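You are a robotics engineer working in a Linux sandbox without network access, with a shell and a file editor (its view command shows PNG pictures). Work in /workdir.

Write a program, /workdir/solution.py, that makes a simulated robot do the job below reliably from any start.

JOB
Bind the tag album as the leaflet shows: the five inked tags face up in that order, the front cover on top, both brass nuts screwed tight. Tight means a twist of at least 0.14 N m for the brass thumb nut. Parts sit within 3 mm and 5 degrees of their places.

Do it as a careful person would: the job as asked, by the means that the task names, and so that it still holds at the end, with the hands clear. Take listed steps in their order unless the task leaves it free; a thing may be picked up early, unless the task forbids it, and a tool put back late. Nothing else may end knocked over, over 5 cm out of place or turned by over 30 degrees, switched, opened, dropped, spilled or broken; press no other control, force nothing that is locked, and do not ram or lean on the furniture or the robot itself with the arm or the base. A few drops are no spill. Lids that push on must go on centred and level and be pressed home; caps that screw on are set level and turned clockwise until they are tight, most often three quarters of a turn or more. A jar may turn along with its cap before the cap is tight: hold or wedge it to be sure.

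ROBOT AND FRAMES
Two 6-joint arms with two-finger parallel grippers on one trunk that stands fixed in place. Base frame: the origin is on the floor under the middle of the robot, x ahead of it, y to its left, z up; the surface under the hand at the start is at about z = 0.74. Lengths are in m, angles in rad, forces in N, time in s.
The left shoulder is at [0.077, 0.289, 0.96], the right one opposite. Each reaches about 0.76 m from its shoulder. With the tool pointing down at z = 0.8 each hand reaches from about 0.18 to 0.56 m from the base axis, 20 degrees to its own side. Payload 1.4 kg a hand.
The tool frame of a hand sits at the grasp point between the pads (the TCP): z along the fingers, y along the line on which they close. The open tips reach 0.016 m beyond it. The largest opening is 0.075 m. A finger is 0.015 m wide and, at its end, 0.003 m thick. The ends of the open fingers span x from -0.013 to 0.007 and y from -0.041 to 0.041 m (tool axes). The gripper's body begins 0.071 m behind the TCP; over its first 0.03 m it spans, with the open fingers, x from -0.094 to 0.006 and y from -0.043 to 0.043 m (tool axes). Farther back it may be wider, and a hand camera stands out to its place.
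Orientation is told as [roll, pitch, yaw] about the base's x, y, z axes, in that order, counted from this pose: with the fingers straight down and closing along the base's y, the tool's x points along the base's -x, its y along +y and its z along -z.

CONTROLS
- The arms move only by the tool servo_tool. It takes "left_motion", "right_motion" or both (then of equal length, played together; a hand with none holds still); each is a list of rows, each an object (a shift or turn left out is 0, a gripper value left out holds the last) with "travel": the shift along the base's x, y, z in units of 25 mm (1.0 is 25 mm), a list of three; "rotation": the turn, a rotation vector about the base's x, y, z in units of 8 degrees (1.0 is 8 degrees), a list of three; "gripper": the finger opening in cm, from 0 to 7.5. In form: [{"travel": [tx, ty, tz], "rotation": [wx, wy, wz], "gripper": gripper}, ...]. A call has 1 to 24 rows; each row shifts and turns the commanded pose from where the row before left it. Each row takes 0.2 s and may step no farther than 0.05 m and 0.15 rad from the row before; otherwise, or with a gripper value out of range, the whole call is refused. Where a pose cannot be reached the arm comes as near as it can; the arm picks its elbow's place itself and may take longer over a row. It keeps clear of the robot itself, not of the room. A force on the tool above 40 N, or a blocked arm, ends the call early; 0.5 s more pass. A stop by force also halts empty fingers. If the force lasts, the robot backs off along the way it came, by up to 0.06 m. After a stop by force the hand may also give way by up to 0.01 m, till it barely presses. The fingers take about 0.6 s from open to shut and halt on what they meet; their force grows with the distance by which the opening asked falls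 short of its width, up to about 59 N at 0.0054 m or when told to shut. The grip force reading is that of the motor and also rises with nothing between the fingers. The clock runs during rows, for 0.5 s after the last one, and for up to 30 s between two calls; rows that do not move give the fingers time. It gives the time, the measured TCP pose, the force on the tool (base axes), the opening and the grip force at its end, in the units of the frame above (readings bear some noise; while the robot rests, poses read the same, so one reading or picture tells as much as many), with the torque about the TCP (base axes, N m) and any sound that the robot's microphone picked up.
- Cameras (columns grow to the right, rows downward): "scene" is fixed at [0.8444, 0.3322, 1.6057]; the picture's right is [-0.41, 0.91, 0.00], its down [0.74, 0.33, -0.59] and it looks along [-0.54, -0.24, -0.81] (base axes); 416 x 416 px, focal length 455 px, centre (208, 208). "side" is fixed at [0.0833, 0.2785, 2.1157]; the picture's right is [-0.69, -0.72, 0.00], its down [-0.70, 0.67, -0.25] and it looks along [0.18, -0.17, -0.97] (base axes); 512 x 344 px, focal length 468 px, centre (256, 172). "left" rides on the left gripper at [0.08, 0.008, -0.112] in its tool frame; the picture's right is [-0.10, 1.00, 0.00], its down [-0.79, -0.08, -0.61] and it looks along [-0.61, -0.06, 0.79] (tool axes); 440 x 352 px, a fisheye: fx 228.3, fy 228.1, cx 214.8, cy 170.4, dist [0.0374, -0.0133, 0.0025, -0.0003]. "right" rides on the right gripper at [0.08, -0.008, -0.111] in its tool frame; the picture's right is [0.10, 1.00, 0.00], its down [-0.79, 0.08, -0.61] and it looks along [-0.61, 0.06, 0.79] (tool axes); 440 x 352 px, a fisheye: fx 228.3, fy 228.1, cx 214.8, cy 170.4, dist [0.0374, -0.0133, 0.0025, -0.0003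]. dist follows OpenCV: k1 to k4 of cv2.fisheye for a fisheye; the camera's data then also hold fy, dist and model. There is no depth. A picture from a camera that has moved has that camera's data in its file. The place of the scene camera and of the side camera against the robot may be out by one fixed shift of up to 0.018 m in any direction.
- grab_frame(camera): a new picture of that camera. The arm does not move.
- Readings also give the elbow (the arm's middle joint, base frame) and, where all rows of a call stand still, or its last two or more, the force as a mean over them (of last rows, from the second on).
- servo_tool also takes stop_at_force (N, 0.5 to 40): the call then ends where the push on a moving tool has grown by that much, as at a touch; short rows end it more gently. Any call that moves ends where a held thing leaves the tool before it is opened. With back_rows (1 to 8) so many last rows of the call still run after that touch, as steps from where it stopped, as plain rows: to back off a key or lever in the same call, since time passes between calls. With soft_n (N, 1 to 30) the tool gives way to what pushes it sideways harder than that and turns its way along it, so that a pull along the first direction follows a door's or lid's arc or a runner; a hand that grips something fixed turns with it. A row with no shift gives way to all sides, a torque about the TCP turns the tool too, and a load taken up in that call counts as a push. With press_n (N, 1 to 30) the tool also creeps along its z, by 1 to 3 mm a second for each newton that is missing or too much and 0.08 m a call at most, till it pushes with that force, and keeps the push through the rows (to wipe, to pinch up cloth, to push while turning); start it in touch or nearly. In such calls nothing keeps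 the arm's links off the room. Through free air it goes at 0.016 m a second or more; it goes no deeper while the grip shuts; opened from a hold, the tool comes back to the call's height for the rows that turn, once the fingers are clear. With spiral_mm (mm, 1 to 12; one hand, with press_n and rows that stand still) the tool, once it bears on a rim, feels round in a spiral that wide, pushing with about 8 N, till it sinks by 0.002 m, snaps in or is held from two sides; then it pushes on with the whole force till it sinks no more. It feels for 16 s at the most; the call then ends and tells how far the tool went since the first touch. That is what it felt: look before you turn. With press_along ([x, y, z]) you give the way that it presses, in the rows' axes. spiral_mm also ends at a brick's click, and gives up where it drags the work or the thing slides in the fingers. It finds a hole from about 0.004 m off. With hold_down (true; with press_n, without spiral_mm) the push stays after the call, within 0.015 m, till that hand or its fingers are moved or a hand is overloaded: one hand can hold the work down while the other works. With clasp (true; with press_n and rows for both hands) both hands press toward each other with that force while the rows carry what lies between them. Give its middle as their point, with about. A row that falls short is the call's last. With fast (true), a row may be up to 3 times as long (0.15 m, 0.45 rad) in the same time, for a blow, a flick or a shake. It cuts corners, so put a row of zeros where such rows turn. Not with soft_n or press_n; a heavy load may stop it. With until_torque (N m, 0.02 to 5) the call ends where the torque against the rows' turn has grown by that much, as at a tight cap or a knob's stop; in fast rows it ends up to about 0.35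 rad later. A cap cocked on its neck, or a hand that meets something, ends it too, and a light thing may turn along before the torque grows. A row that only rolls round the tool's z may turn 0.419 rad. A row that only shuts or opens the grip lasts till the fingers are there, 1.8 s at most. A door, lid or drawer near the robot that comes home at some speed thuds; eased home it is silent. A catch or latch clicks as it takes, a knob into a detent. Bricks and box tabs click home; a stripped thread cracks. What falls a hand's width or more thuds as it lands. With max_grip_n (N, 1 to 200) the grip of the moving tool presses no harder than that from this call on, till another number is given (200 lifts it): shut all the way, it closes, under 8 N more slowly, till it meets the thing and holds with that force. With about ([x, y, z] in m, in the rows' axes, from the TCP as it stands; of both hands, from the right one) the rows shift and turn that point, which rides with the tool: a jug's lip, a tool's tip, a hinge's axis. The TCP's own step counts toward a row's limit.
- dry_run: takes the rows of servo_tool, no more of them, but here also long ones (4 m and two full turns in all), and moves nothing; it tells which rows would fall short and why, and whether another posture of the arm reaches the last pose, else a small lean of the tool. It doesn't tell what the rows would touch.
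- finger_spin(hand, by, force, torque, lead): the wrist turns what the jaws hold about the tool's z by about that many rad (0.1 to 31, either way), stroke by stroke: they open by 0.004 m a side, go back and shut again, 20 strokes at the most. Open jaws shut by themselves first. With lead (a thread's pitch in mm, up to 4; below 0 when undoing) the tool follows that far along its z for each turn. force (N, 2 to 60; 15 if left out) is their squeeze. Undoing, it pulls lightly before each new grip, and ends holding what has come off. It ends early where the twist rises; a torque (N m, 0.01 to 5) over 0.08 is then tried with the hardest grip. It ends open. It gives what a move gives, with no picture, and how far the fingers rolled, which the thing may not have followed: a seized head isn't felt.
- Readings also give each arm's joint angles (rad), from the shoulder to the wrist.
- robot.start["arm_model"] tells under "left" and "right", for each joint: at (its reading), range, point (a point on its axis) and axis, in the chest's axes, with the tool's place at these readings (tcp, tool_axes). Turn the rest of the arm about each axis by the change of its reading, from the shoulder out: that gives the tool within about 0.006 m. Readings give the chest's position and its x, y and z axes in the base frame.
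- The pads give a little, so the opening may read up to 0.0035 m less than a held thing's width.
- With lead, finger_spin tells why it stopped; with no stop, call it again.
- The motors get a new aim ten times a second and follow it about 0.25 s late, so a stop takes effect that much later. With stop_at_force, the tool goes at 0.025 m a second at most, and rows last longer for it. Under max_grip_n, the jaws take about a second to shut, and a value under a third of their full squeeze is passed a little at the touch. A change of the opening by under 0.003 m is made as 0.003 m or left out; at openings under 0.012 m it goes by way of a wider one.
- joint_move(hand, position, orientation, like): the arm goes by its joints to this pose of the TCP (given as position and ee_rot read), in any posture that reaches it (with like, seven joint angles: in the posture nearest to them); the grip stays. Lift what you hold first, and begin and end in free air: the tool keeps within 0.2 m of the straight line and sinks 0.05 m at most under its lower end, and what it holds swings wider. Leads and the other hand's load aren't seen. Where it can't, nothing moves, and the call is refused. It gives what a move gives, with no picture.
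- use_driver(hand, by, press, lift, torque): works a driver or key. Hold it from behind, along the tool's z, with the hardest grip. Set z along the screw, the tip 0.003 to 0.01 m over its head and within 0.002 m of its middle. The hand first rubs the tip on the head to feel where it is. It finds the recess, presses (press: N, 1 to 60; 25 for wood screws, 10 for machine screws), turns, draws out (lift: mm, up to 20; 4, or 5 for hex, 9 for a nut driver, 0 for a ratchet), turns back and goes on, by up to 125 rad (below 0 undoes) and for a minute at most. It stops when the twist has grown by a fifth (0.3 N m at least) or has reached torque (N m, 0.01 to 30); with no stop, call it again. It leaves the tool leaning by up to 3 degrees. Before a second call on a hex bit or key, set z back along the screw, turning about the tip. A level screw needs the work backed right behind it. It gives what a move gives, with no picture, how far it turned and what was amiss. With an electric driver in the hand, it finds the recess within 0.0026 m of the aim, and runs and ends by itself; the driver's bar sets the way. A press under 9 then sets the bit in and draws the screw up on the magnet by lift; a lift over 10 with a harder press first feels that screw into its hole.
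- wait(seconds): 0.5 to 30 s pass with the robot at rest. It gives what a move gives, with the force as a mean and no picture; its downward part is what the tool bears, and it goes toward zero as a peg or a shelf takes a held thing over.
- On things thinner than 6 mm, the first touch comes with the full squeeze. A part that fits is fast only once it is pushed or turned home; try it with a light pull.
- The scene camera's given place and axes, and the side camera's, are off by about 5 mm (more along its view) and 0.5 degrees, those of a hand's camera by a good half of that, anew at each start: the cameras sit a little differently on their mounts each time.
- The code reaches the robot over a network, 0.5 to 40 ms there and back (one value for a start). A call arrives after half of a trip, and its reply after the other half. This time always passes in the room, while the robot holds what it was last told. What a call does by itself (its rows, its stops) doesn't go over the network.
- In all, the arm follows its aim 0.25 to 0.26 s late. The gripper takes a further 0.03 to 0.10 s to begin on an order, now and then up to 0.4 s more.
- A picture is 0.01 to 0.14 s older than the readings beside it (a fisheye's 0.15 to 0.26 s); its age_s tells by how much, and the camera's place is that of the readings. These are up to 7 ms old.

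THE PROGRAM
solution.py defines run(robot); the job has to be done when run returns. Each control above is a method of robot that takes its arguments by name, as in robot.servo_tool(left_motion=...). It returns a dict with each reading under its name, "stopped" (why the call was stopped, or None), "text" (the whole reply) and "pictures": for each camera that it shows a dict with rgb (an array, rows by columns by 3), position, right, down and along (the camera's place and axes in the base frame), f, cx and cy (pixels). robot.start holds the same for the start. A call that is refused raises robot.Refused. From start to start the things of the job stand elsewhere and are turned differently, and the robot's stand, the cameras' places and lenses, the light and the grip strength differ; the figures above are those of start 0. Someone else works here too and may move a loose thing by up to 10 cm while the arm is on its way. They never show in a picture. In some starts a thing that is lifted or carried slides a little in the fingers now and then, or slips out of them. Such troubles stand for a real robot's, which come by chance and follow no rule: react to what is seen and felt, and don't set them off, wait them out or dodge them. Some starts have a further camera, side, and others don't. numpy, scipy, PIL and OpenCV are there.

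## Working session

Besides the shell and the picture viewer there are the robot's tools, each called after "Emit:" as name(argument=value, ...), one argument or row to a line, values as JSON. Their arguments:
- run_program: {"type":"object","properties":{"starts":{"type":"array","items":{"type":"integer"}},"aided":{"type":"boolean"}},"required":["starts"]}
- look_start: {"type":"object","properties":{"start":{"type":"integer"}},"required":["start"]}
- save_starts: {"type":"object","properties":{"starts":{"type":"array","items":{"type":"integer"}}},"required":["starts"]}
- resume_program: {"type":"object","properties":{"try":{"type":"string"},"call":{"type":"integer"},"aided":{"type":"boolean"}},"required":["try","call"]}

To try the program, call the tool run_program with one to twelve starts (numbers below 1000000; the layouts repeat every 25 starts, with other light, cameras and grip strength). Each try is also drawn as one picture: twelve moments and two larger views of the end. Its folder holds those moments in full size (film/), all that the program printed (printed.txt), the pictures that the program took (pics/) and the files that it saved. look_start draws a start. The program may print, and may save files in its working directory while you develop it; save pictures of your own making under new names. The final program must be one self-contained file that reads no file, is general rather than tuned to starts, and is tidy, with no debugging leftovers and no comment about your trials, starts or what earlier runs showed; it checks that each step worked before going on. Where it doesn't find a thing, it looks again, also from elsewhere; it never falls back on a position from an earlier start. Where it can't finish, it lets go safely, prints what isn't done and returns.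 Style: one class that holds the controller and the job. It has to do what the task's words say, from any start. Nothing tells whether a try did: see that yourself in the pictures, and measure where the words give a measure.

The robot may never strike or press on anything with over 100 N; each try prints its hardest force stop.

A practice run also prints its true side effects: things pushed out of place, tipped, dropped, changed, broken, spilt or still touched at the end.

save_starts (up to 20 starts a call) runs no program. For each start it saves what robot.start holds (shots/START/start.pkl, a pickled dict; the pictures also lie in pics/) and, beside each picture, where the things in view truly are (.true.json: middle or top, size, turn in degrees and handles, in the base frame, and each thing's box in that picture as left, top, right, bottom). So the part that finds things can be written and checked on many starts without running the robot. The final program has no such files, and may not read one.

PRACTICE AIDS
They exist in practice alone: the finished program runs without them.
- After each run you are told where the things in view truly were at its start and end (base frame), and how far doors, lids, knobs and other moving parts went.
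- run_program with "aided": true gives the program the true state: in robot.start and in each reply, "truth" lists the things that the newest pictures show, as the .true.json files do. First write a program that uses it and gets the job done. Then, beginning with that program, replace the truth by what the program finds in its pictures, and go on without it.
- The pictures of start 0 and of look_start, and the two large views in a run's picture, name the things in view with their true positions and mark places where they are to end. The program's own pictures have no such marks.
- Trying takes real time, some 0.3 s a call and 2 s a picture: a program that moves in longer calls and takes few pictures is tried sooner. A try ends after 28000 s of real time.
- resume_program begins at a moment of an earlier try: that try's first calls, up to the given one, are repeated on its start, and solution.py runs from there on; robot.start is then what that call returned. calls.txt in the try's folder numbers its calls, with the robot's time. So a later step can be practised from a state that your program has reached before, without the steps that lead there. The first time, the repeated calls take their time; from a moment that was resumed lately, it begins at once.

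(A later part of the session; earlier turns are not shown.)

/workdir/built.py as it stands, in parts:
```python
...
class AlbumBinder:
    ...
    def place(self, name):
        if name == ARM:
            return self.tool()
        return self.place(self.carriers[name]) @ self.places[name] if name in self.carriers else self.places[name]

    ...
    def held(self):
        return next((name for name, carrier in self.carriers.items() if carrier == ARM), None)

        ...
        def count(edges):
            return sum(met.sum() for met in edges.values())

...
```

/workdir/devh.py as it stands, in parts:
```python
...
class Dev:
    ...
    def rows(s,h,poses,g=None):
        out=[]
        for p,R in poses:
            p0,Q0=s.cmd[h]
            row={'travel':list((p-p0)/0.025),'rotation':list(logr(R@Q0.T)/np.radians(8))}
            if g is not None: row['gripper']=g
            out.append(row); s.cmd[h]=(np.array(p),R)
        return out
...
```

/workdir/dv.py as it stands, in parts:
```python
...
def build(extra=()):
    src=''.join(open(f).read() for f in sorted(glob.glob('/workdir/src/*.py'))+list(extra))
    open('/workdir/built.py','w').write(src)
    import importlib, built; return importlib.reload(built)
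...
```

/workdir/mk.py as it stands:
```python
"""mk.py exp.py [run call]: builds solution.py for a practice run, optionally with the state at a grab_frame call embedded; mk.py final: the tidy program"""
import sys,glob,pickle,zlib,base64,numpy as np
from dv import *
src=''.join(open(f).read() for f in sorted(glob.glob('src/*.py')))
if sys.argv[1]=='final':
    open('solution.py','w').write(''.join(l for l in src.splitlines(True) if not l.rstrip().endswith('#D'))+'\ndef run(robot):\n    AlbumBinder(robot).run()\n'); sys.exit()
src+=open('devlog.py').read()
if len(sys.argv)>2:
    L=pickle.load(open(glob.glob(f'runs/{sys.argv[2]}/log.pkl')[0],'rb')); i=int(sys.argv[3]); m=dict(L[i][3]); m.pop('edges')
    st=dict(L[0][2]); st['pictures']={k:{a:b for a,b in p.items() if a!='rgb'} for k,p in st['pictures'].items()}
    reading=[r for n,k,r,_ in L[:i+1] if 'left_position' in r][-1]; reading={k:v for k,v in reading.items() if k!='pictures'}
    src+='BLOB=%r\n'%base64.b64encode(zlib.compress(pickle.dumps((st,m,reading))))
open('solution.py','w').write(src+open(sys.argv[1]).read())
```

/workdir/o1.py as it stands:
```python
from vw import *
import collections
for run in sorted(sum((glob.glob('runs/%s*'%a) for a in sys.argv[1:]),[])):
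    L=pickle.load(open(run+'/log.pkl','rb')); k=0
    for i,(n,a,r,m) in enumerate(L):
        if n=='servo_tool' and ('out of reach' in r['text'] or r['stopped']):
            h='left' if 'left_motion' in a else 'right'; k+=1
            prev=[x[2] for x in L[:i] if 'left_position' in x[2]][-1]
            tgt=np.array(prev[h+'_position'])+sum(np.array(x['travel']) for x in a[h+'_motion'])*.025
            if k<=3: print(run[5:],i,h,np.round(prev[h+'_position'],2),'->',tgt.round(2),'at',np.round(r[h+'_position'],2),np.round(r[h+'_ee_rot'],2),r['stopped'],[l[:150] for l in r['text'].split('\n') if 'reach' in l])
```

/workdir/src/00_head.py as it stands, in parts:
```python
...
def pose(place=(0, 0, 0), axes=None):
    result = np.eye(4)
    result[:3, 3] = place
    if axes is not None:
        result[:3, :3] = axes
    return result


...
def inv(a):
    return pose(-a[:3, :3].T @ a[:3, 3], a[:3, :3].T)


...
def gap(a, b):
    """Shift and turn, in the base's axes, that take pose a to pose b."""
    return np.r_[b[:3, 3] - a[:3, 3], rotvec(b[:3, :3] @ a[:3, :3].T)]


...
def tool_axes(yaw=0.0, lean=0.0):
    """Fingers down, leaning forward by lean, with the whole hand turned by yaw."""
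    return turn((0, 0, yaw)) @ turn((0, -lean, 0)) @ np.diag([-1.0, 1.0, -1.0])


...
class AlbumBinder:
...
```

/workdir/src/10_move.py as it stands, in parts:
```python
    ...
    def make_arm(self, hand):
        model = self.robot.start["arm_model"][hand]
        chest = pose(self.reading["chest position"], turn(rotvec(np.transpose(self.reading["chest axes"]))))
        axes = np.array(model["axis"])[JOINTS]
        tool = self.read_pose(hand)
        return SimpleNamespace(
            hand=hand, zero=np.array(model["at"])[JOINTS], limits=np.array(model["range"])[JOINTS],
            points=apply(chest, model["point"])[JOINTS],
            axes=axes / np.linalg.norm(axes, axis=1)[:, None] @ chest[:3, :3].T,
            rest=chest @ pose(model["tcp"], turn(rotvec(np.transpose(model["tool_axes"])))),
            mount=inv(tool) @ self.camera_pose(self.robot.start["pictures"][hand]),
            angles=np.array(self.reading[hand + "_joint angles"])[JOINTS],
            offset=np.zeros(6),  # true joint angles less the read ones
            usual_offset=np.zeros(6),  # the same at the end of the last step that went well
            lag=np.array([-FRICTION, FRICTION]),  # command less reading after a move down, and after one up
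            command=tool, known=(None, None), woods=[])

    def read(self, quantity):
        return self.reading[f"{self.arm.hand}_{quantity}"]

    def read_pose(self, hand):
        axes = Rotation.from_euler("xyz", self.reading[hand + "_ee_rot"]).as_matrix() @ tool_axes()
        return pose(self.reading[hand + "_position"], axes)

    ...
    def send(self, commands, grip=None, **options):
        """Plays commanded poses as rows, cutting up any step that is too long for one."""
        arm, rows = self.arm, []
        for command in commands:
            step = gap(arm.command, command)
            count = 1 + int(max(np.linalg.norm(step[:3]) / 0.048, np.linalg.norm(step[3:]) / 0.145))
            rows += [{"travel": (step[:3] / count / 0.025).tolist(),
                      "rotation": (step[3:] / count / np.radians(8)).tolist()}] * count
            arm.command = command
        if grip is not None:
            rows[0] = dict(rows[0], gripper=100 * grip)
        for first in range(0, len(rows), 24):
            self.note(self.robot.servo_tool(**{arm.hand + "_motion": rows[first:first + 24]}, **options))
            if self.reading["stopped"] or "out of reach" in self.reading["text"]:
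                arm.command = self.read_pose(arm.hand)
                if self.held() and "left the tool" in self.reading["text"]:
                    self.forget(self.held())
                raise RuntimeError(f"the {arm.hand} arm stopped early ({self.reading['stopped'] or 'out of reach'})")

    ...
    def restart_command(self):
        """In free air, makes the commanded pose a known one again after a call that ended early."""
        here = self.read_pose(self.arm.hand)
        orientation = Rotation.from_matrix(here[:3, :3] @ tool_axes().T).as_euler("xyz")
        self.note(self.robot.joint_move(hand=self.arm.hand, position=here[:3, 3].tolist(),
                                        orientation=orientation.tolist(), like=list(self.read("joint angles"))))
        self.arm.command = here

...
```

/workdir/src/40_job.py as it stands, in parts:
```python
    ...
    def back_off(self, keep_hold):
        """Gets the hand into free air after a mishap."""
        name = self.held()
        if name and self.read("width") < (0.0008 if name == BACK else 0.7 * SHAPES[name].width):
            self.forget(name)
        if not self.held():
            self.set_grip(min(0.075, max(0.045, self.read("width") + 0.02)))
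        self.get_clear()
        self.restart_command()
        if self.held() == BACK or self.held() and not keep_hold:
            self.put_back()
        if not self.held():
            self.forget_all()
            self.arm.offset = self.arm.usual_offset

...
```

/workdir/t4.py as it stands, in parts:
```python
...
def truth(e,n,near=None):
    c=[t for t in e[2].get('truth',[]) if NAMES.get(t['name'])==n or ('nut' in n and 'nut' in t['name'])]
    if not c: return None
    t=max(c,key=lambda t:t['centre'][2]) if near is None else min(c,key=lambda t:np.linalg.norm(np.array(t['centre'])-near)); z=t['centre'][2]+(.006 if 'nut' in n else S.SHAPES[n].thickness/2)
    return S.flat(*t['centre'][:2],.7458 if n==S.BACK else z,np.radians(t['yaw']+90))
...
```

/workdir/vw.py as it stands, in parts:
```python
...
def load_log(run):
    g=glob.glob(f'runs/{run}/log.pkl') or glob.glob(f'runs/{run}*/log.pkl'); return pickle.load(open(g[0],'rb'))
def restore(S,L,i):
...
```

```bash
cd /workdir; python - <<'E'
def sub(f,a,b,n=1):
    s=open(f).read(); assert s.count(a)>=1,(f,a); open(f,'w').write(s.replace(a,b) if n==0 else s.replace(a,b,n))
M='src/10_move.py'
sub(M,'''                arm.command = self.read_pose(arm.hand)
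                if self''','''                arm.command, arm.jolted = self.read_pose(arm.hand), True
                if self''')
sub(M,'command=tool, known','command=tool, jolted=False, known')
sub(M,'''        here = self.read_pose(self.arm.hand)
        orientation''','''        here, self.arm.jolted = self.read_pose(self.arm.hand), False
        orientation''')
sub('src/40_job.py','''        self.restart_command()
''','''        if self.arm.jolted:
            self.restart_command()
''')
E
python mk.py full.py
```

```text
(no output)
```

Emit:
run_program(
  starts=[45,46,47,48,49,50,52,53,54,56,58,59],
  aided=true,
)

```text
start 45: the program ran to its end; ended at 1389 s after 902 calls; force stops 0; side effects: none; picture: runs/026_start45/film.png
truly, at the start (base frame, m): album back middle [0.41, 0.115, 0.755], turned -127.0 degrees; blue album tag middle [0.33, 0.34, 0.757], turned -93.0 degrees; green album tag middle [0.468, 0.332, 0.757], turned -93.0 degrees; yellow album tag middle [0.326, 0.254, 0.757], turned -93.0 degrees; orange album tag middle [0.335, 0.425, 0.757], turned -93.0 degrees; pink album tag middle [0.321, -0.069, 0.757], turned -94.0 degrees; album front cover middle [0.316, -0.154, 0.758], turned -94.0 degrees; brass thumb nut middle [0.433, -0.082, 0.754], turned 86.0 degrees; brass thumb nut middle [0.437, -0.155, 0.754], turned 123.0 degrees; album cover board middle [0.378, -0.158, 0.748], turned -94.0 degrees; album tag board middle [0.392, 0.336, 0.748], turned -93.0 degrees; album leaflet middle [0.67, 0.185, 0.873], turned -92.0 degrees
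truly, at the end (base frame, m): album back middle [0.365, 0.057, 0.755], turned -93.0 degrees; blue album tag middle [0.365, 0.057, 0.747], turned -93.0 degrees; green album tag middle [0.365, 0.057, 0.749], turned -93.0 degrees; yellow album tag middle [0.365, 0.057, 0.752], turned -93.0 degrees; orange album tag middle [0.365, 0.057, 0.754], turned -93.0 degrees; pink album tag middle [0.365, 0.057, 0.757], turned -93.0 degrees; album front cover middle [0.365, 0.057, 0.76], turned -93.0 degrees; brass thumb nut middle [0.332, 0.076, 0.769], turned 77.0 degrees; brass thumb nut middle [0.396, 0.073, 0.769], turned 97.0 degrees; album tag board middle [0.392, 0.336, 0.748], turned -93.0 degrees; album cover board middle [0.377, -0.16, 0.748], turned -93.0 degrees
Mishap: the left arm stopped early (stopped in row 5 (left hand): the held thing left the tool; the commanded pose is now the measured one).
Mishap: the right arm stopped early (stopped in row 7 (right hand): the held thing left the tool; the commanded pose is now the measured one).
The album is bound and both nuts are tight.
calls 903 pictures 399 cpu 93

start 46: the program ran to its end; ended at 1387 s after 908 calls; force stops 0; side effects: none; picture: runs/026_start46/film.png
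truly, at the start (base frame, m): album back middle [0.39, 0.081, 0.755], turned 31.0 degrees; blue album tag middle [0.406, 0.329, 0.757], turned -103.0 degrees; green album tag middle [0.541, 0.299, 0.757], turned -103.0 degrees; yellow album tag middle [0.388, 0.245, 0.757], turned -103.0 degrees; orange album tag middle [0.425, 0.413, 0.757], turned -103.0 degrees; pink album tag middle [0.419, -0.094, 0.757], turned -93.0 degrees; album front cover middle [0.415, -0.18, 0.758], turned -93.0 degrees; brass thumb nut middle [0.531, -0.105, 0.754], turned 87.0 degrees; brass thumb nut middle [0.545, -0.168, 0.754], turned 119.0 degrees; album tag board middle [0.467, 0.316, 0.748], turned -103.0 degrees; album cover board middle [0.477, -0.182, 0.748], turned -93.0 degrees
truly, at the end (base frame, m): album back middle [0.342, 0.028, 0.755], turned -90.0 degrees; blue album tag middle [0.342, 0.028, 0.747], turned -90.0 degrees; green album tag middle [0.342, 0.027, 0.749], turned -90.0 degrees; yellow album tag middle [0.342, 0.028, 0.752], turned -90.0 degrees; orange album tag middle [0.342, 0.028, 0.754], turned -90.0 degrees; pink album tag middle [0.342, 0.028, 0.757], turned -90.0 degrees; album front cover middle [0.342, 0.028, 0.76], turned -90.0 degrees; brass thumb nut middle [0.372, 0.046, 0.769], turned 63.0 degrees; brass thumb nut middle [0.308, 0.046, 0.769], turned 117.0 degrees; album tag board middle [0.467, 0.316, 0.748], turned -103.0 degrees; album cover board middle [0.477, -0.183, 0.748], turned -92.0 degrees
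Mishap: the right arm stopped early (stopped in row 7 (right hand): the held thing left the tool; the commanded pose is now the measured one).
Mishap: the right arm stopped early (out of reach).
Mishap: the right arm stopped early (out of reach).
Mishap: the second nut is not where it was.
The album is bound and both nuts are tight.
calls 909 pictures 399 cpu 101

start 47: the program ran to its end; ended at 1297 s after 820 calls; force stops 0; side effects: none; picture: runs/026_start47/film.png
truly, at the start (base frame, m): album back middle [0.52, 0.007, 0.755], turned 87.0 degrees; blue album tag middle [0.418, 0.263, 0.757], turned -88.0 degrees; green album tag middle [0.556, 0.267, 0.757], turned -88.0 degrees; yellow album tag middle [0.421, 0.177, 0.757], turned -88.0 degrees; orange album tag middle [0.416, 0.349, 0.757], turned -88.0 degrees; pink album tag middle [0.395, -0.147, 0.757], turned -85.0 degrees; album front cover middle [0.402, -0.232, 0.758], turned -85.0 degrees; brass thumb nut middle [0.496, -0.148, 0.754], turned -101.0 degrees; brass thumb nut middle [0.513, -0.213, 0.754], turned 95.0 degrees; album cover board middle [0.464, -0.227, 0.748], turned -85.0 degrees; album tag board middle [0.48, 0.265, 0.748], turned -88.0 degrees
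truly, at the end (base frame, m): album back middle [0.342, -0.018, 0.755], turned -125.0 degrees; blue album tag middle [0.342, -0.018, 0.747], turned -126.0 degrees; green album tag middle [0.342, -0.017, 0.749], turned -125.0 degrees; yellow album tag middle [0.342, -0.017, 0.752], turned -125.0 degrees; orange album tag middle [0.342, -0.017, 0.754], turned -125.0 degrees; pink album tag middle [0.342, -0.017, 0.757], turned -125.0 degrees; album front cover middle [0.342, -0.018, 0.76], turned -125.0 degrees; brass thumb nut middle [0.377, -0.02, 0.769], turned -148.0 degrees; brass thumb nut middle [0.324, 0.017, 0.769], turned 57.0 degrees; album cover board middle [0.464, -0.227, 0.748], turned -85.0 degrees; album tag board middle [0.48, 0.265, 0.748], turned -88.0 degrees
The album is bound and both nuts are tight.
calls 821 pictures 360 cpu 94

start 48: the program ran to its end; ended at 408 s after 250 calls; force stops 0; side effects: none; picture: runs/026_start48/film.png
truly, at the start (base frame, m): album back middle [0.323, -0.036, 0.755], turned 180.0 degrees; blue album tag middle [0.31, 0.243, 0.757], turned -100.0 degrees; green album tag middle [0.446, 0.219, 0.757], turned -100.0 degrees; yellow album tag middle [0.295, 0.158, 0.757], turned -100.0 degrees; orange album tag middle [0.325, 0.327, 0.757], turned -100.0 degrees; pink album tag middle [0.308, -0.186, 0.757], turned -96.0 degrees; album front cover middle [0.298, -0.272, 0.758], turned -96.0 degrees; brass thumb nut middle [0.418, -0.204, 0.754], turned 84.0 degrees; brass thumb nut middle [0.411, -0.274, 0.754], turned 84.0 degrees; album cover board middle [0.36, -0.278, 0.748], turned -96.0 degrees; album tag board middle [0.371, 0.232, 0.748], turned -100.0 degrees; album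 leaflet middle [0.689, 0.047, 0.873], turned -98.0 degrees
truly, at the end (base frame, m): album back middle [0.366, -0.02, 0.755], turned -90.0 degrees; blue album tag middle [0.366, -0.02, 0.747], turned -90.0 degrees; green album tag middle [0.365, -0.019, 0.75], turned -90.0 degrees; yellow album tag middle [0.295, 0.158, 0.757], turned -100.0 degrees; orange album tag middle [0.325, 0.327, 0.757], turned -100.0 degrees; pink album tag middle [0.308, -0.186, 0.757], turned -96.0 degrees; album front cover middle [0.298, -0.272, 0.758], turned -96.0 degrees; brass thumb nut middle [0.418, -0.204, 0.754], turned 84.0 degrees; brass thumb nut middle [0.411, -0.274, 0.754], turned 84.0 degrees; album cover board middle [0.36, -0.278, 0.748], turned -96.0 degrees; album tag board middle [0.371, 0.232, 0.748], turned -100.0 degrees
Mishap: the left arm stopped early (out of reach).
Mishap: the left arm stopped early (out of reach).
Mishap: the left arm stopped early (out of reach).
Mishap: the left arm stopped early (out of reach).
Mishap: the left arm stopped early (out of reach).
Mishap: the left arm stopped early (out of reach).
Mishap: the left arm stopped early (out of reach).
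Mishap: the left arm stopped early (out of reach).
Mishap: the left arm stopped early (out of reach).
Mishap: the left arm stopped early (out of reach).
Not done: yellow tag, orange tag, pink tag, front cover, first nut, second nut.
calls 251 pictures 101 cpu 51

start 49: the program ran to its end; ended at 1360 s after 899 calls; force stops 0; side effects: none; picture: runs/026_start49/film.png
truly, at the start (base frame, m): album back middle [0.438, 0.072, 0.755], turned -42.0 degrees; blue album tag middle [0.448, 0.354, 0.757], turned -91.0 degrees; green album tag middle [0.586, 0.352, 0.757], turned -91.0 degrees; yellow album tag middle [0.447, 0.268, 0.757], turned -91.0 degrees; orange album tag middle [0.45, 0.44, 0.757], turned -91.0 degrees; pink album tag middle [0.441, -0.067, 0.757], turned -87.0 degrees; album front cover middle [0.445, -0.153, 0.758], turned -87.0 degrees; brass thumb nut middle [0.553, -0.067, 0.754], turned 93.0 degrees; brass thumb nut middle [0.557, -0.137, 0.754], turned 93.0 degrees; album tag board middle [0.51, 0.353, 0.748], turned -91.0 degrees; album cover board middle [0.507, -0.15, 0.748], turned -87.0 degrees
truly, at the end (base frame, m): album back middle [0.391, 0.114, 0.755], turned -123.0 degrees; blue album tag middle [0.391, 0.114, 0.747], turned -123.0 degrees; green album tag middle [0.391, 0.114, 0.749], turned -123.0 degrees; yellow album tag middle [0.391, 0.114, 0.752], turned -123.0 degrees; orange album tag middle [0.391, 0.114, 0.754], turned -123.0 degrees; pink album tag middle [0.391, 0.114, 0.757], turned -123.0 degrees; album front cover middle [0.391, 0.114, 0.76], turned -123.0 degrees; brass thumb nut middle [0.426, 0.113, 0.769], turned 38.0 degrees; brass thumb nut middle [0.373, 0.147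, 0.769], turned 46.0 degrees; album tag board middle [0.51, 0.353, 0.748], turned -91.0 degrees; album cover board middle [0.507, -0.15, 0.748], turned -87.0 degrees
The album is bound and both nuts are tight.
calls 900 pictures 398 cpu 100

start 50: the program ran to its end; ended at 1322 s after 856 calls; force stops 0; side effects: none; picture: runs/026_start50/film.png
truly, at the start (base frame, m): album back middle [0.459, -0.011, 0.755], turned 113.0 degrees; blue album tag middle [0.345, 0.252, 0.757], turned -86.0 degrees; green album tag middle [0.483, 0.263, 0.757], turned -86.0 degrees; yellow album tag middle [0.352, 0.167, 0.757], turned -86.0 degrees; orange album tag middle [0.339, 0.338, 0.757], turned -86.0 degrees; pink album tag middle [0.363, -0.149, 0.757], turned -101.0 degrees; album front cover middle [0.347, -0.234, 0.758], turned -101.0 degrees; brass thumb nut middle [0.49, -0.189, 0.754], turned 150.0 degrees; brass thumb nut middle [0.458, -0.246, 0.754], turned 79.0 degrees; album tag board middle [0.407, 0.257, 0.748], turned -86.0 degrees; album cover board middle [0.407, -0.246, 0.748], turned -101.0 degrees; album leaflet middle [0.725, 0.076, 0.873], turned -94.0 degrees
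truly, at the end (base frame, m): album back middle [0.356, -0.013, 0.755], turned -131.0 degrees; blue album tag middle [0.356, -0.013, 0.747], turned -131.0 degrees; green album tag middle [0.356, -0.013, 0.749], turned -131.0 degrees; yellow album tag middle [0.356, -0.013, 0.752], turned -131.0 degrees; orange album tag middle [0.356, -0.013, 0.754], turned -131.0 degrees; pink album tag middle [0.356, -0.013, 0.757], turned -131.0 degrees; album front cover middle [0.356, -0.013, 0.76], turned -131.0 degrees; brass thumb nut middle [0.342, 0.023, 0.769], turned 113.0 degrees; brass thumb nut middle [0.39, -0.019, 0.769], turned 32.0 degrees; album tag board middle [0.407, 0.257, 0.748], turned -86.0 degrees; album cover board middle [0.407, -0.246, 0.748], turned -101.0 degrees
The album is bound and both nuts are tight.
calls 857 pictures 379 cpu 94

start 52: the program ran to its end; ended at 641 s after 454 calls; force stops 0; side effects: none; picture: runs/026_start52/film.png
truly, at the start (base frame, m): album back middle [0.394, 0.023, 0.755], turned -46.0 degrees; blue album tag middle [0.36, 0.294, 0.757], turned -103.0 degrees; green album tag middle [0.495, 0.263, 0.757], turned -103.0 degrees; yellow album tag middle [0.341, 0.21, 0.757], turned -103.0 degrees; orange album tag middle [0.379, 0.378, 0.757], turned -103.0 degrees; pink album tag middle [0.359, -0.132, 0.757], turned -97.0 degrees; album front cover middle [0.348, -0.217, 0.758], turned -97.0 degrees; brass thumb nut middle [0.469, -0.152, 0.754], turned 83.0 degrees; brass thumb nut middle [0.46, -0.222, 0.754], turned 83.0 degrees; album tag board middle [0.421, 0.28, 0.748], turned -103.0 degrees; album cover board middle [0.41, -0.225, 0.748], turned -97.0 degrees; album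 leaflet middle [0.714, 0.013, 0.873], turned -90.0 degrees
truly, at the end (base frame, m): album back middle [0.366, -0.001, 0.755], turned -91.0 degrees; blue album tag middle [0.366, -0.001, 0.747], turned -91.0 degrees; green album tag middle [0.366, -0.001, 0.749], turned -91.0 degrees; yellow album tag middle [0.366, 0.0, 0.752], turned -91.0 degrees; orange album tag middle [0.366, 0.0, 0.754], turned -91.0 degrees; pink album tag middle [0.366, -0.001, 0.756], turned -91.0 degrees; album front cover middle [0.366, -0.001, 0.76], turned -91.0 degrees; brass thumb nut middle [0.337, 0.039, 0.746], turned -85.0 degrees; brass thumb nut middle [0.46, -0.222, 0.754], turned 83.0 degrees; album tag board middle [0.421, 0.28, 0.748], turned -103.0 degrees; album cover board middle [0.41, -0.225, 0.748], turned -97.0 degrees
Mishap: the fingers missed the first nut.
Mishap: the fingers missed the first nut.
Mishap: the fingers missed the first nut.
Mishap: the fingers missed the first nut.
Mishap: the fingers missed the first nut.
Mishap: the fingers missed the first nut.
Mishap: the fingers missed the first nut.
Mishap: the fingers missed the first nut.
Mishap: the fingers missed the first nut.
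Mishap: the fingers missed the first nut.
Not done: first nut, second nut.
calls 455 pictures 199 cpu 54

start 53: the program ran to its end; ended at 1276 s after 834 calls; force stops 0; side effects: none; picture: runs/026_start53/film.png
truly, at the start (base frame, m): album back middle [0.485, 0.03, 0.755], turned -139.0 degrees; blue album tag middle [0.35, 0.269, 0.757], turned -92.0 degrees; green album tag middle [0.487, 0.264, 0.757], turned -92.0 degrees; yellow album tag middle [0.346, 0.184, 0.757], turned -92.0 degrees; orange album tag middle [0.353, 0.355, 0.757], turned -92.0 degrees; pink album tag middle [0.365, -0.101, 0.757], turned -96.0 degrees; album front cover middle [0.356, -0.186, 0.758], turned -96.0 degrees; brass thumb nut middle [0.475, -0.118, 0.754], turned 84.0 degrees; brass thumb nut middle [0.468, -0.188, 0.754], turned 84.0 degrees; album tag board middle [0.412, 0.267, 0.748], turned -92.0 degrees; album cover board middle [0.417, -0.193, 0.748], turned -96.0 degrees
truly, at the end (base frame, m): album back middle [0.351, 0.049, 0.755], turned -108.0 degrees; blue album tag middle [0.35, 0.049, 0.747], turned -108.0 degrees; green album tag middle [0.351, 0.049, 0.749], turned -107.0 degrees; yellow album tag middle [0.351, 0.049, 0.752], turned -107.0 degrees; orange album tag middle [0.351, 0.049, 0.754], turned -108.0 degrees; pink album tag middle [0.351, 0.049, 0.757], turned -108.0 degrees; album front cover middle [0.351, 0.049, 0.76], turned -108.0 degrees; brass thumb nut middle [0.324, 0.077, 0.769], turned 51.0 degrees; brass thumb nut middle [0.385, 0.057, 0.769], turned 73.0 degrees; album tag board middle [0.412, 0.267, 0.748], turned -92.0 degrees; album cover board middle [0.417, -0.193, 0.748], turned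 -96.0 degrees
The album is bound and both nuts are tight.
calls 835 pictures 369 cpu 87

start 54: the program ran to its end; ended at 1354 s after 903 calls; force stops 0; side effects: none; picture: runs/026_start54/film.png
truly, at the start (base frame, m): album back middle [0.462, -0.103, 0.755], turned 89.0 degrees; blue album tag middle [0.44, 0.213, 0.757], turned -88.0 degrees; green album tag middle [0.578, 0.217, 0.757], turned -88.0 degrees; yellow album tag middle [0.443, 0.127, 0.757], turned -88.0 degrees; orange album tag middle [0.438, 0.299, 0.757], turned -88.0 degrees; pink album tag middle [0.416, -0.256, 0.757], turned -85.0 degrees; album front cover middle [0.424, -0.342, 0.758], turned -85.0 degrees; brass thumb nut middle [0.515, -0.24, 0.754], turned -104.0 degrees; brass thumb nut middle [0.531, -0.306, 0.754], turned 80.0 degrees; album cover board middle [0.486, -0.336, 0.748], turned -85.0 degrees; album tag board middle [0.502, 0.215, 0.748], turned -88.0 degrees
truly, at the end (base frame, m): album back middle [0.36, -0.033, 0.755], turned -99.0 degrees; blue album tag middle [0.36, -0.033, 0.747], turned -99.0 degrees; green album tag middle [0.36, -0.033, 0.749], turned -99.0 degrees; yellow album tag middle [0.36, -0.032, 0.752], turned -99.0 degrees; orange album tag middle [0.36, -0.033, 0.754], turned -99.0 degrees; pink album tag middle [0.36, -0.033, 0.757], turned -99.0 degrees; album front cover middle [0.36, -0.033, 0.76], turned -99.0 degrees; brass thumb nut middle [0.33, -0.01, 0.769], turned -109.0 degrees; brass thumb nut middle [0.393, -0.02, 0.769], turned 69.0 degrees; album cover board middle [0.486, -0.336, 0.748], turned -85.0 degrees; album tag board middle [0.502, 0.215, 0.748], turned -88.0 degrees
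The album is bound and both nuts are tight.
calls 904 pictures 401 cpu 89

start 56: the program ran to its end; ended at 1391 s after 928 calls; force stops 0; side effects: none; picture: runs/026_start56/film.png
truly, at the start (base frame, m): album back middle [0.321, 0.014, 0.755], turned 68.0 degrees; blue album tag middle [0.31, 0.25, 0.757], turned -90.0 degrees; green album tag middle [0.448, 0.249, 0.757], turned -90.0 degrees; yellow album tag middle [0.31, 0.164, 0.757], turned -90.0 degrees; orange album tag middle [0.311, 0.336, 0.757], turned -90.0 degrees; pink album tag middle [0.335, -0.188, 0.757], turned -89.0 degrees; album front cover middle [0.336, -0.274, 0.758], turned -89.0 degrees; brass thumb nut middle [0.447, -0.193, 0.754], turned 91.0 degrees; brass thumb nut middle [0.448, -0.263, 0.754], turned 91.0 degrees; album tag board middle [0.372, 0.25, 0.748], turned -90.0 degrees; album cover board middle [0.398, -0.274, 0.748], turned -89.0 degrees; album leaflet middle [0.664, 0.106, 0.873], turned -77.0 degrees
truly, at the end (base frame, m): album back middle [0.379, -0.017, 0.755], turned -119.0 degrees; blue album tag middle [0.378, -0.018, 0.747], turned -119.0 degrees; green album tag middle [0.378, -0.018, 0.749], turned -119.0 degrees; yellow album tag middle [0.378, -0.018, 0.752], turned -119.0 degrees; orange album tag middle [0.379, -0.017, 0.754], turned -119.0 degrees; pink album tag middle [0.379, -0.017, 0.757], turned -119.0 degrees; album front cover middle [0.379, -0.017, 0.76], turned -119.0 degrees; brass thumb nut middle [0.358, 0.015, 0.769], turned 53.0 degrees; brass thumb nut middle [0.414, -0.016, 0.769], turned 64.0 degrees; album tag board middle [0.372, 0.25, 0.748], turned -90.0 degrees; album cover board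 middle [0.398, -0.273, 0.748], turned -89.0 degrees
Mishap: the album back is not where it was.
The album is bound and both nuts are tight.
calls 929 pictures 416 cpu 104

start 58: the program ran to its end; ended at 1465 s after 1008 calls; force stops 0; side effects: none; picture: runs/026_start58/film.png
truly, at the start (base frame, m): album back middle [0.411, 0.06, 0.755], turned 80.0 degrees; blue album tag middle [0.345, 0.259, 0.757], turned -86.0 degrees; green album tag middle [0.483, 0.268, 0.757], turned -86.0 degrees; yellow album tag middle [0.35, 0.174, 0.757], turned -86.0 degrees; orange album tag middle [0.339, 0.345, 0.757], turned -86.0 degrees; pink album tag middle [0.372, -0.163, 0.757], turned -89.0 degrees; album front cover middle [0.374, -0.249, 0.758], turned -89.0 degrees; brass thumb nut middle [0.485, -0.167, 0.754], turned 91.0 degrees; brass thumb nut middle [0.491, -0.218, 0.754], turned 152.0 degrees; album tag board middle [0.407, 0.263, 0.748], turned -86.0 degrees; album cover board middle [0.436, -0.248, 0.748], turned -89.0 degrees; album leaflet middle [0.726, -0.038, 0.873], turned -91.0 degrees
truly, at the end (base frame, m): album back middle [0.373, -0.002, 0.755], turned -132.0 degrees; blue album tag middle [0.374, -0.002, 0.747], turned -131.0 degrees; green album tag middle [0.373, -0.001, 0.749], turned -131.0 degrees; yellow album tag middle [0.373, -0.001, 0.752], turned -131.0 degrees; orange album tag middle [0.374, -0.002, 0.754], turned -131.0 degrees; pink album tag middle [0.373, -0.001, 0.757], turned -131.0 degrees; album front cover middle [0.373, -0.002, 0.76], turned -131.0 degrees; brass thumb nut middle [0.407, -0.008, 0.769], turned 67.0 degrees; brass thumb nut middle [0.36, 0.034, 0.769], turned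 113.0 degrees; album tag board middle [0.407, 0.263, 0.748], turned -86.0 degrees; album cover board middle [0.436, -0.248, 0.748], turned -89.0 degrees
The album is bound and both nuts are tight.
calls 1009 pictures 452 cpu 104

start 59: the program ran to its end; ended at 1247 s after 810 calls; force stops 0; side effects: none; picture: runs/026_start59/film.png
truly, at the start (base frame, m): album back middle [0.548, 0.065, 0.755], turned 122.0 degrees; blue album tag middle [0.457, 0.311, 0.757], turned -86.0 degrees; green album tag middle [0.595, 0.32, 0.757], turned -86.0 degrees; yellow album tag middle [0.462, 0.225, 0.757], turned -86.0 degrees; orange album tag middle [0.451, 0.397, 0.757], turned -86.0 degrees; pink album tag middle [0.468, -0.113, 0.757], turned -108.0 degrees; album front cover middle [0.441, -0.195, 0.758], turned -108.0 degrees; brass thumb nut middle [0.572, -0.154, 0.754], turned 72.0 degrees; brass thumb nut middle [0.551, -0.22, 0.754], turned 72.0 degrees; album cover board middle [0.5, -0.214, 0.748], turned -108.0 degrees; album tag board middle [0.519, 0.315, 0.748], turned -86.0 degrees
truly, at the end (base frame, m): album back middle [0.354, 0.03, 0.755], turned -126.0 degrees; blue album tag middle [0.354, 0.029, 0.747], turned -126.0 degrees; green album tag middle [0.354, 0.03, 0.749], turned -126.0 degrees; yellow album tag middle [0.354, 0.03, 0.752], turned -126.0 degrees; orange album tag middle [0.354, 0.03, 0.754], turned -126.0 degrees; pink album tag middle [0.354, 0.03, 0.757], turned -126.0 degrees; album front cover middle [0.354, 0.03, 0.76], turned -126.0 degrees; brass thumb nut middle [0.337, 0.064, 0.769], turned 26.0 degrees; brass thumb nut middle [0.389, 0.027, 0.769], turned 37.0 degrees; album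 tag board middle [0.519, 0.315, 0.748], turned -86.0 degrees; album cover board middle [0.5, -0.214, 0.748], turned -108.0 degrees
The album is bound and both nuts are tight.
calls 811 pictures 357 cpu 86
```

```bash
cd /workdir; cp -r src src_v4; python o1.py 026 | cut -c1-330; python ev.py 026 2>/dev/null | cut -c1-170 | grep -v "near 0.0[67]\|nuts.*near 0.[01]" | head; grep -v "settle\| try \|signs\| turn \|refit" runs/026_start52/notes.txt | awk '$1>270' | cut -c1-130 | head -40
```

```text
026_start45 40 left [0.4  0.15 0.77] -> [0.4  0.15 0.81] at [0.4  0.15 0.81] [ 0.01 -0.14 -0.43] stopped in row 5 (left hand): the held thing left the tool; the commanded pose is now the measured one []
026_start45 279 right [ 0.31 -0.15  0.77] -> [ 0.31 -0.14  0.81] at [ 0.31 -0.15  0.81] [ 0.08 -0.34 -0.14] stopped in row 7 (right hand): the held thing left the tool; the commanded pose is now the measured one []
026_start46 251 right [ 0.41 -0.17  0.78] -> [ 0.41 -0.17  0.81] at [ 0.42 -0.17  0.82] [ 0.08 -0.43 -0.1 ] stopped in row 7 (right hand): the held thing left the tool; the commanded pose is now the measured one []
026_start46 449 right [0.28 0.06 0.79] -> [0.27 0.04 0.79] at [0.28 0.05 0.79] [ 0.1  -0.13 -0.32] None ["right hand out of reach, approached as far as the arm can: row 15 (row 15: the arm would meet the robot's body; short by 0.001 m and 0.052 rad)"]
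026_start46 461 right [0.27 0.03 0.82] -> [0.27 0.03 0.79] at [0.27 0.03 0.8 ] [-0.1  -0.19  2.52] None ["right hand out of reach, approached as far as the arm can: row 4 (row 4: the arm would meet the robot's body; short by 0.003 m and 0.0 rad)"]
026_start48 146 left [0.29 0.16 0.78] -> [0.29 0.16 0.76] at [0.29 0.16 0.78] [ 0.01 -0.32 -0.2 ] None ["left hand out of reach, approached as far as the arm can: row 1 (row 1: the arm would meet the robot's body; short by 0.004 m and 0.0 rad)"]
026_start48 158 left [0.29 0.16 0.78] -> [0.29 0.16 0.77] at [0.29 0.16 0.78] [ 0.   -0.33 -0.2 ] None ["left hand out of reach, approached as far as the arm can: row 1 (row 1: the arm would meet the robot's body; short by 0.005 m and 0.0 rad)"]
026_start48 170 left [0.29 0.16 0.78] -> [0.29 0.16 0.76] at [0.29 0.16 0.78] [ 0.01 -0.32 -0.2 ] None ["left hand out of reach, approached as far as the arm can: row 1 (row 1: the arm would meet the robot's body; short by 0.006 m and 0.017 rad)"]
026_start46 580 581 blue album tag [0.326 0.006 0.747] [0.346, 0.03, 0.75] -120.0 -87.0 1 near 0.08
026_start46 580 581 green album tag [0.326 0.006 0.75 ] [0.346, 0.029, 0.753] -120.0 -87.0 1 near 0.08
026_start46 580 581 yellow album tag [0.327 0.006 0.752] [0.346, 0.03, 0.755] -120.0 -87.0 1 near 0.08
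026_start46 635 636 blue album tag [0.326 0.005 0.749] [0.345, 0.028, 0.751] -119.0 -87.0 1 near 0.08
026_start46 635 636 green album tag [0.325 0.005 0.751] [0.345, 0.027, 0.753] -119.0 -87.0 1 near 0.08
026_start54 325 326 nuts [ 0.424 -0.149  0.768] [0.424, -0.15, 0.774] 80.0 -60.0 1 near 0.21
026_start54 326 327 nuts [ 0.424 -0.15   0.774] [0.424, -0.15, 0.768] 80.0 -60.0 1 near 0.20
026_start54 342 343 nuts [ 0.424 -0.15   0.767] [0.424, -0.15, 0.774] 80.0 -60.0 1 near 0.20
026_start54 343 344 nuts [ 0.424 -0.15   0.774] [0.426, -0.15, 0.768] 80.0 -60.0 1 near 0.20
026_start54 359 360 nuts [ 0.426 -0.149  0.768] [0.426, -0.149, 0.775] 80.0 -60.0 2 near 0.20
272 349s r lower 0 [2.4 2.1 7.3 2.4 2.  7.7] 0.0 0 [-1.5, -1.4, 0.2]
274 351s r lower 1 [ 0.2 -0.4 -1.4  0.2 -0.9 -1.8] 0.2 0 [-1.2, -1.4, 2.9]
276 353s r lower 2 [ 0.3 -1.4 -4.2  0.3 -1.6 -5. ] 0.2 0 [0.5, -0.2, 2.0]
278 355s r lower 3 [ 0.5 -1.5 -6.5  0.5 -1.8 -7.2] 0.2 0 [-0.3, -0.2, 1.4]
282 359s r seated front cover 1.0 [-0.1  0.1 -0.8  0.5  2.3  3.2]
282 359s r == screw first nut
284 362s r nut grip 0.25
293 373s r grip first nut 0.0191 21.3
310 389s r lower 0 [1.3 1.4 5.1] 0.0 0 [0.5, -0.1, -0.9]
312 391s r lower 1 [0.3 0.1 1.5] 0.1 0 [-3.1, -2.8, 4.8]
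314 393s r lower 2 [0.2 0.1 1.5] 0.0 1 [-2.4, -2.9, 4.5]
316 395s r lower 3 [0.5 0.2 1.4] 0.1 2 [-3.0, -3.4, 6.7]
318 397s r lower 4 [0.6 0.4 1.4] 0.0 3 [-1.3, -0.9, 7.8]
320 399s r lower 5 [1.  0.8 0.8] 0.1 4 [-2.6, -2.5, 9.3]
322 401s r pull 0.8 [1.3]
325 405s r nut seen 24 0.3333333333333333 [-34.1  18.3  34.4]
329 417s r grip first nut 0.0149 59.1
329 417s r MISHAP the fingers missed the first nut
342 440s r grip first nut 0.0034 59.0
342 440s r MISHAP the fingers missed the first nut
355 463s r grip first nut 0.0034 58.4
355 463s r MISHAP the fingers missed the first nut
368 486s r grip first nut 0.0034 58.6
368 486s r MISHAP the fingers missed the first nut
383 511s r grip first nut 0.0034 58.9
383 511s r MISHAP the fingers missed the first nut
396 534s r grip first nut 0.0034 59.2
396 534s r MISHAP the fingers missed the first nut
409 557s r grip first nut 0.0034 58.9
409 557s r MISHAP the fingers missed the first nut
424 582s r grip first nut 0.0034 59.1
424 582s r MISHAP the fingers missed the first nut
437 606s r grip first nut 0.0034 58.8
437 606s r MISHAP the fingers missed the first nut
450 629s r grip first nut 0.0032 58.5
450 629s r MISHAP the fingers missed the first nut
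450 629s r == back_off False
452 632s r == park
```

```bash
cd /workdir; cat > exp19.py <<'E'

def run(robot):
    b=AlbumBinder(robot); out=[]
    for hand,sg in (('left',1),):
        b.arm=b.arms[hand]
        for z,y,(yaw,lean) in product((.765,.80,.86,.93),(-.1,0,.08,.16,.24,.33,.42),((0,.15),(0,.35),(0,.55),(-.7,.3),(.7,.15),(1.4,.15),(-2.3,.15))):
            cur=b.arm.command; rows=[]
            for x in np.arange(.37,.145,-.01):
                g=pose((x,y*sg,z),tool_axes(yaw*sg,lean)); st=gap(cur,g); cur=g
                rows.append(dict(travel=(st[:3]/.025).tolist(),rotation=(st[3:]/np.radians(8)).tolist()))
            r=robot.dry_run(**{hand+'_motion':rows}); out.append((hand,z,y,yaw,lean,r['text']))
    print(out[1][-1][:900]); print([k for k in r if k!='text'])
    _pickle.dump(out,open('dry.pkl','wb'))
E
python mk.py exp19.py; cat > n1.py <<'E'
from vw import *
S=build()
exec(open('t4.py').read().split('R=[]')[0].split('S=build()')[1])
import re
for run in sorted(sum((glob.glob('runs/%s*'%a) for a in sys.argv[1:]),[])):
    run=run[5:]; L=load_log(run); cur=''; nut=False
    for l in open(f'runs/{run}/notes.txt'):
        w=l.split()
        if 'nut grip' in l: nut=True; print(run,l.strip())
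        if not nut: continue
        i=int(w[0])
        if ' lower ' in l:
            v=re.search(r'\[(.*?)\]',l).group(1).split()
            if w[4]=='0':
                if cur: print(cur)
                b,_,m=restore(S,L,i); n=b.held(); T,B=truth(L[i],n,b.place(n)[:3,3]),truth(L[i],S.BACK)
                d=((S.inv(b.place(S.BACK))@b.place(n))[:3,3]-(S.inv(B)@T)[:3,3])*1000 if T is not None and B is not None else None
                cur='   %d err%s tilt%s'%(i,np.round(d,1) if d is not None else '',[t['tilt'] for t in L[i][2]['truth'] if 'nut' in t['name']])
            cur+=' | '+v[2]+(' (%s %s)'%tuple(v[:2]) if w[4]=='1' else '')
        elif ' pull ' in l:
            z=[x[2][m['hand']+'_position'][2] for x in L[i-3:i+1] if 'left_position' in x[2]]
            cur+=' PULL '+' '.join(w[4:])+' dz%.1f'%((z[-1]-z[0])*1000)
        elif 'nut seen' in l or 'MISHAP' in l: print(cur,'=>',' '.join(w[3:])[:60]); cur=''; nut='MISHAP' in l
E
python n1.py 026 | cut -c1-190
```

```text
026_start45 330 428s r nut grip 0.25
   354 err[-0.9 -0.1  0.9] tilt[1, 0] | 6.9 | 0.2 (-0.5 -0.4) | -2.4 => nut seen 24 0.6666666666666666 [-34.1 18.2 33.2]
026_start45 645 941s r nut grip 0.25
   673 err[-1.7 -1.3  0.3] tilt[0, 0] | 6.3 | -1.1 (-0.9 -0.9) | -2.3 => nut seen 24 0.5416666666666666 [30. 18. 33.]
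026_start46 294 383s r nut grip 0.25
   318 err[-1.  -1.1  0.5] tilt[0, 2] | 7.5 | -3.1 (-0.7 -0.7) => nut seen 24 0.5833333333333334 [-34.2 18. 33.4]
026_start46 647 938s r nut grip 0.25
 => MISHAP the second nut is not where it was
026_start46 654 950s r nut grip 0.25
   682 err[-1.1 -0.8 -0. ] tilt[1, 0] | 4. | -1.9 (-1. -1.3) => nut seen 24 0.5 [30.1 17.8 33.1]
026_start47 321 429s r nut grip 0.25
   345 err[-1.3 -0.2 -0.5] tilt[0, 1] | 8.5 | -2.9 (-0.6 -0.5) => nut seen 24 0.5 [-34. 17.9 33. ]
026_start47 582 876s r nut grip 0.25
   606 err[ 0.1 -0.7 -0.8] tilt[1, 0] | 7.2 | -2.2 (-0.3 -0.6) => nut seen 24 0.5416666666666666 [30.2 17.7 32.8]
026_start49 278 345s r nut grip 0.25
   302 err[-2.2 -0.7  0.4] tilt[0, 1] | 5.4 | 1.5 (0.6 0.3) | 1.5 | 1.6 | 1.6 | 1.6 PULL 1.6 [4.6] dz5.5
   319 err[-0.8 -1.7  1.4] tilt[0, 1] | 7.4 | 1.7 (0.8 0.8) | 1.7 | 1.7 | 1.7 | 1.7 PULL 1.7 [3.9] dz4.7
   334 err[-0.9 -1.5  1.3] tilt[0, 1] | 7.3 | 1.8 (1.6 0.1) | 1.7 | 1.7 | 1.7 | 1.8 PULL 1.8 [5.5] dz6.3
   349 err[-1.  -1.2  1.3] tilt[0, 1] | 7.3 | -2.4 (-1.1 -1.) => nut seen 24 0.5416666666666666 [-34.1 18.2 33.1]
026_start49 651 918s r nut grip 0.35
   673 err[-0.3 -1.1  0.7] tilt[1, 0] | 4.7 | -0.1 (-0.3 -0.7) | -0.6 | -2.2 => nut seen 24 0.5833333333333334 [30.2 17.7 33.2]
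026_start50 305 402s r nut grip 0.25
   329 err[-1.6 -2.4  1. ] tilt[1, 0] | 8. | 1.7 (0.6 0.4) | 1.6 | 1.6 | 1.5 | 1.3 PULL 1.3 [4.9] dz5.6
   352 err[-2.1 -1.7  0.9] tilt[1, 0] | 6.9 | 1.4 (0.4 0.6) | 1.3 | 1.3 | 1.4 | 1.1 PULL 1.1 [4.7] dz4.7
   371 err[-1.7 -0.5  1.2] tilt[2, 0] | 6.2 | 1.2 (1.7 0.7) | 1.2 | 1.2 | 1.1 | 0.7 PULL 0.7 [6.5] dz7.0
   388 err[-1.5 -1.7  0.7] tilt[2, 0] | 6.7 | -2.4 (-2. -1.2) => nut seen 24 0.625 [-34.5 18.2 33.2]
026_start50 594 873s r nut grip 0.25
   614 err[-0.5 -1.2  0. ] tilt[0, 1] | 7. | -2.3 (-0.5 -1.2) => nut seen 24 0.5416666666666666 [30.1 17.9 33. ]
026_start52 284 362s r nut grip 0.25
   310 err[-1.4 -1.8  1.1] tilt[1, 0] | 5.1 | 1.5 (0.3 0.1) | 1.5 | 1.4 | 1.4 | 0.8 PULL 0.8 [1.3] dz2.1 => nut seen 24 0.3333333333333333 [-34.1 18.3 34.4]
026_start53 265 345s r nut grip 0.25
   285 err[-0.7 -1.2  0.7] tilt[0, 0] | 5.7 | 1.4 (0.3 0.3) | 1.4 | 1.3 | 1.3 | 1.4 PULL 1.4 [7.4] dz7.5
   302 err[-1.1 -1.3  1.3] tilt[1, 0] | 6.3 | 1.6 (0.4 0.7) | 1.6 | 1.6 | 1.6 | 1.5 PULL 1.5 [4.9] dz4.7
   317 err[-0.6 -1.6  0.8] tilt[1, 0] | 6.8 | 1.5 (1.6 0.1) | 1.5 | 1.5 | 1.4 | 1.5 PULL 1.5 [7.8] dz7.4
   334 err[-1.3 -1.7  1. ] tilt[1, 0] | 6. | -1.3 (-0.9 -2.) | -1.3 | -1.3 | -1.3 | -1.2 PULL -1.2 [-0.9] dz5.5 => nut seen 24 0.5833333333333334 [-34.1 18. 33.3]
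026_start53 563 821s r nut grip 0.25
   581 err[-1.  -1.3  1. ] tilt[0, 1] | 6. | -1.8 (-0.6 -1.6) => nut seen 24 0.5416666666666666 [30. 18. 32.9]
026_start54 289 381s r nut grip 0.25
   313 err[-1.4 -1.8  0.6] tilt[1, 0] | 5.6 | 1.5 (0.1 0.) | 1.5 | 1.4 | 1.5 | 1.3 PULL 1.3 [6.6] dz7.6
   330 err[-0.9 -2.   0.9] tilt[1, 0] | 3.9 | 1.4 (0.2 0.4) | 1.4 | 1.4 | 1.4 | 1.3 PULL 1.3 [4.5] dz5.7
   347 err[-1.3 -1.6  1.1] tilt[1, 0] | 6.1 | 1.5 (1.3 0.1) | 1.5 | 1.5 | 1.4 | 1.5 PULL 1.5 [8.2] dz9.2
   364 err[-1.3 -2.4  0.9] tilt[1, 0] | 5.9 | -2.2 (-1.2 -2.) => nut seen 24 0.5833333333333334 [-34.1 17.9 33.1]
026_start54 649 920s r nut grip 0.25
   671 err[-1.3 -0.8 -0.5] tilt[0, 1] | 7.5 | -2.6 (-0.4 -0.9) => nut seen 24 0.5833333333333334 [30.1 17.9 33.1]
026_start56 372 476s r nut grip 0.25
   392 err[-0.1 -1.3 -1.6] tilt[1, 0] | 5.4 | -1.4 (-0.9 -0.6) | -2.8 => nut seen 24 0.5 [-34. 18. 33.]
026_start56 622 903s r nut grip 0.25
   644 err[ 0.2  0.  -0.4] tilt[0, 1] | 5.6 | -3.3 (0.2 -0.5) => nut seen 24 0.5833333333333334 [30.1 17.9 32.7]
026_start58 332 420s r nut grip 0.25
   352 err[-2.4 -1.   0.7] tilt[0, 2] | 7.7 | 1.5 (0.2 0.5) | 1.6 | 1.4 | 1.6 | 1.4 PULL 1.4 [6.3] dz6.2
   369 err[-2.9 -1.9  1.4] tilt[0, 1] | 4.4 | 1.6 (1. 0.8) | 1.5 | 1.4 | 1.4 | 1.3 PULL 1.3 [6.1] dz6.2
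   388 err[-2.5 -1.2  1.1] tilt[0, 1] | 5.1 | 1.4 (1.7 0.7) | 1.5 | 1.4 | 1.3 | 1.2 PULL 1.2 [3.3] dz3.7
   403 err[-2.2 -1.5  0.3] tilt[0, 1] | 6.3 | -2.2 (-2.8 -1.1) => nut seen 24 0.5 [-34.2 18.1 33.3]
026_start58 621 890s r nut grip 0.25
   641 err[ 0.1 -1.8  0.4] tilt[1, 0] | 4.4 | 1.4 (0.4 0.3) | 1.4 | 1.4 | 1.3 | 1.3 PULL 1.3 [6.9] dz7.1
   660 err[-0.2 -2.   1. ] tilt[1, 0] | 6. | 1.4 (0. 0.7) | 1.3 | 1.4 | 1.3 | 1.3 PULL 1.3 [6.2] dz6.3
   683 err[-0.2 -2.   1.4] tilt[1, 0] | 6.4 | 1.5 (1.4 0.8) | 1.5 | 1.5 | 1.5 | 1.4 PULL 1.4 [6.4] dz6.3
   702 err[-0.5 -2.1  0.6] tilt[0, 0] | 5.6 | 1.4 (-0.9 0.1) | 1.4 | 1.3 | 1.3 | 1.3 PULL 1.3 [5.4] dz5.3
   717 err[-0.6 -2.   0.3] tilt[0, 0] | 4.3 | 1.4 (-0.3 1.4) | 1.4 | 1.4 | 1.4 | 1.2 PULL 1.2 [4.9] dz5.0
   744 err[ 0.3 -1.7  0.4] tilt[0, 0] | 5.4 | -1.8 (0.2 -1.6) => nut seen 24 0.5416666666666666 [30.2 18. 33. ]
026_start59 279 353s r nut grip 0.25
   301 err[-1.4  0.3 -1. ] tilt[1, 0] | 6. | -3.2 (-1.1 -0.6) => nut seen 24 0.5416666666666666 [-34.8 18.4 32.6]
026_start59 564 822s r nut grip 0.25
   588 err[-1.1 -0.  -0.7] tilt[0, 1] | 5.3 | -1.4 (-0.4 -0.9) | -2.2 => nut seen 24 0.5833333333333334 [30.1 17.9 32.8]
```

Emit:
run_program(
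  starts=[48],
  aided=true,
)

```text
start 48: the program ran to its end; ended at 5 s after 196 calls; force stops 0; side effects: none; picture: runs/027_start48/film.png
truly, at the start (base frame, m): album back middle [0.323, -0.036, 0.755], turned 180.0 degrees; blue album tag middle [0.31, 0.243, 0.757], turned -100.0 degrees; green album tag middle [0.446, 0.219, 0.757], turned -100.0 degrees; yellow album tag middle [0.295, 0.158, 0.757], turned -100.0 degrees; orange album tag middle [0.325, 0.327, 0.757], turned -100.0 degrees; pink album tag middle [0.308, -0.186, 0.757], turned -96.0 degrees; album front cover middle [0.298, -0.272, 0.758], turned -96.0 degrees; brass thumb nut middle [0.418, -0.204, 0.754], turned 84.0 degrees; brass thumb nut middle [0.411, -0.274, 0.754], turned 84.0 degrees; album cover board middle [0.36, -0.278, 0.748], turned -96.0 degrees; album tag board middle [0.371, 0.232, 0.748], turned -100.0 degrees; album leaflet middle [0.689, 0.047, 0.873], turned -98.0 degrees
truly, at the end (base frame, m): album back middle [0.323, -0.036, 0.755], turned 180.0 degrees; blue album tag middle [0.31, 0.243, 0.757], turned -100.0 degrees; green album tag middle [0.446, 0.219, 0.757], turned -100.0 degrees; yellow album tag middle [0.295, 0.158, 0.757], turned -100.0 degrees; orange album tag middle [0.325, 0.327, 0.757], turned -100.0 degrees; pink album tag middle [0.308, -0.186, 0.757], turned -96.0 degrees; album front cover middle [0.298, -0.272, 0.758], turned -96.0 degrees; brass thumb nut middle [0.418, -0.204, 0.754], turned 84.0 degrees; brass thumb nut middle [0.411, -0.274, 0.754], turned 84.0 degrees; album cover board middle [0.36, -0.278, 0.748], turned -96.0 degrees; album tag board middle [0.371, 0.232, 0.748], turned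 -100.0 degrees; album leaflet middle [0.689, 0.047, 0.873], turned -98.0 degrees
left hand would fall short: row 1, 2, 3, 4, 5, 6, 7, 8, 9, 10, 11, 12, 13, 14, 15, 16, 17, 18, 19, 20, 21, 22, 23 (row 1: the arm would meet the other arm; short by 0.181 m and 0.192 rad; no clear posture reaches the last pose from here)
['stopped', 'left hand would fall short', 'truth', 'pictures']
```

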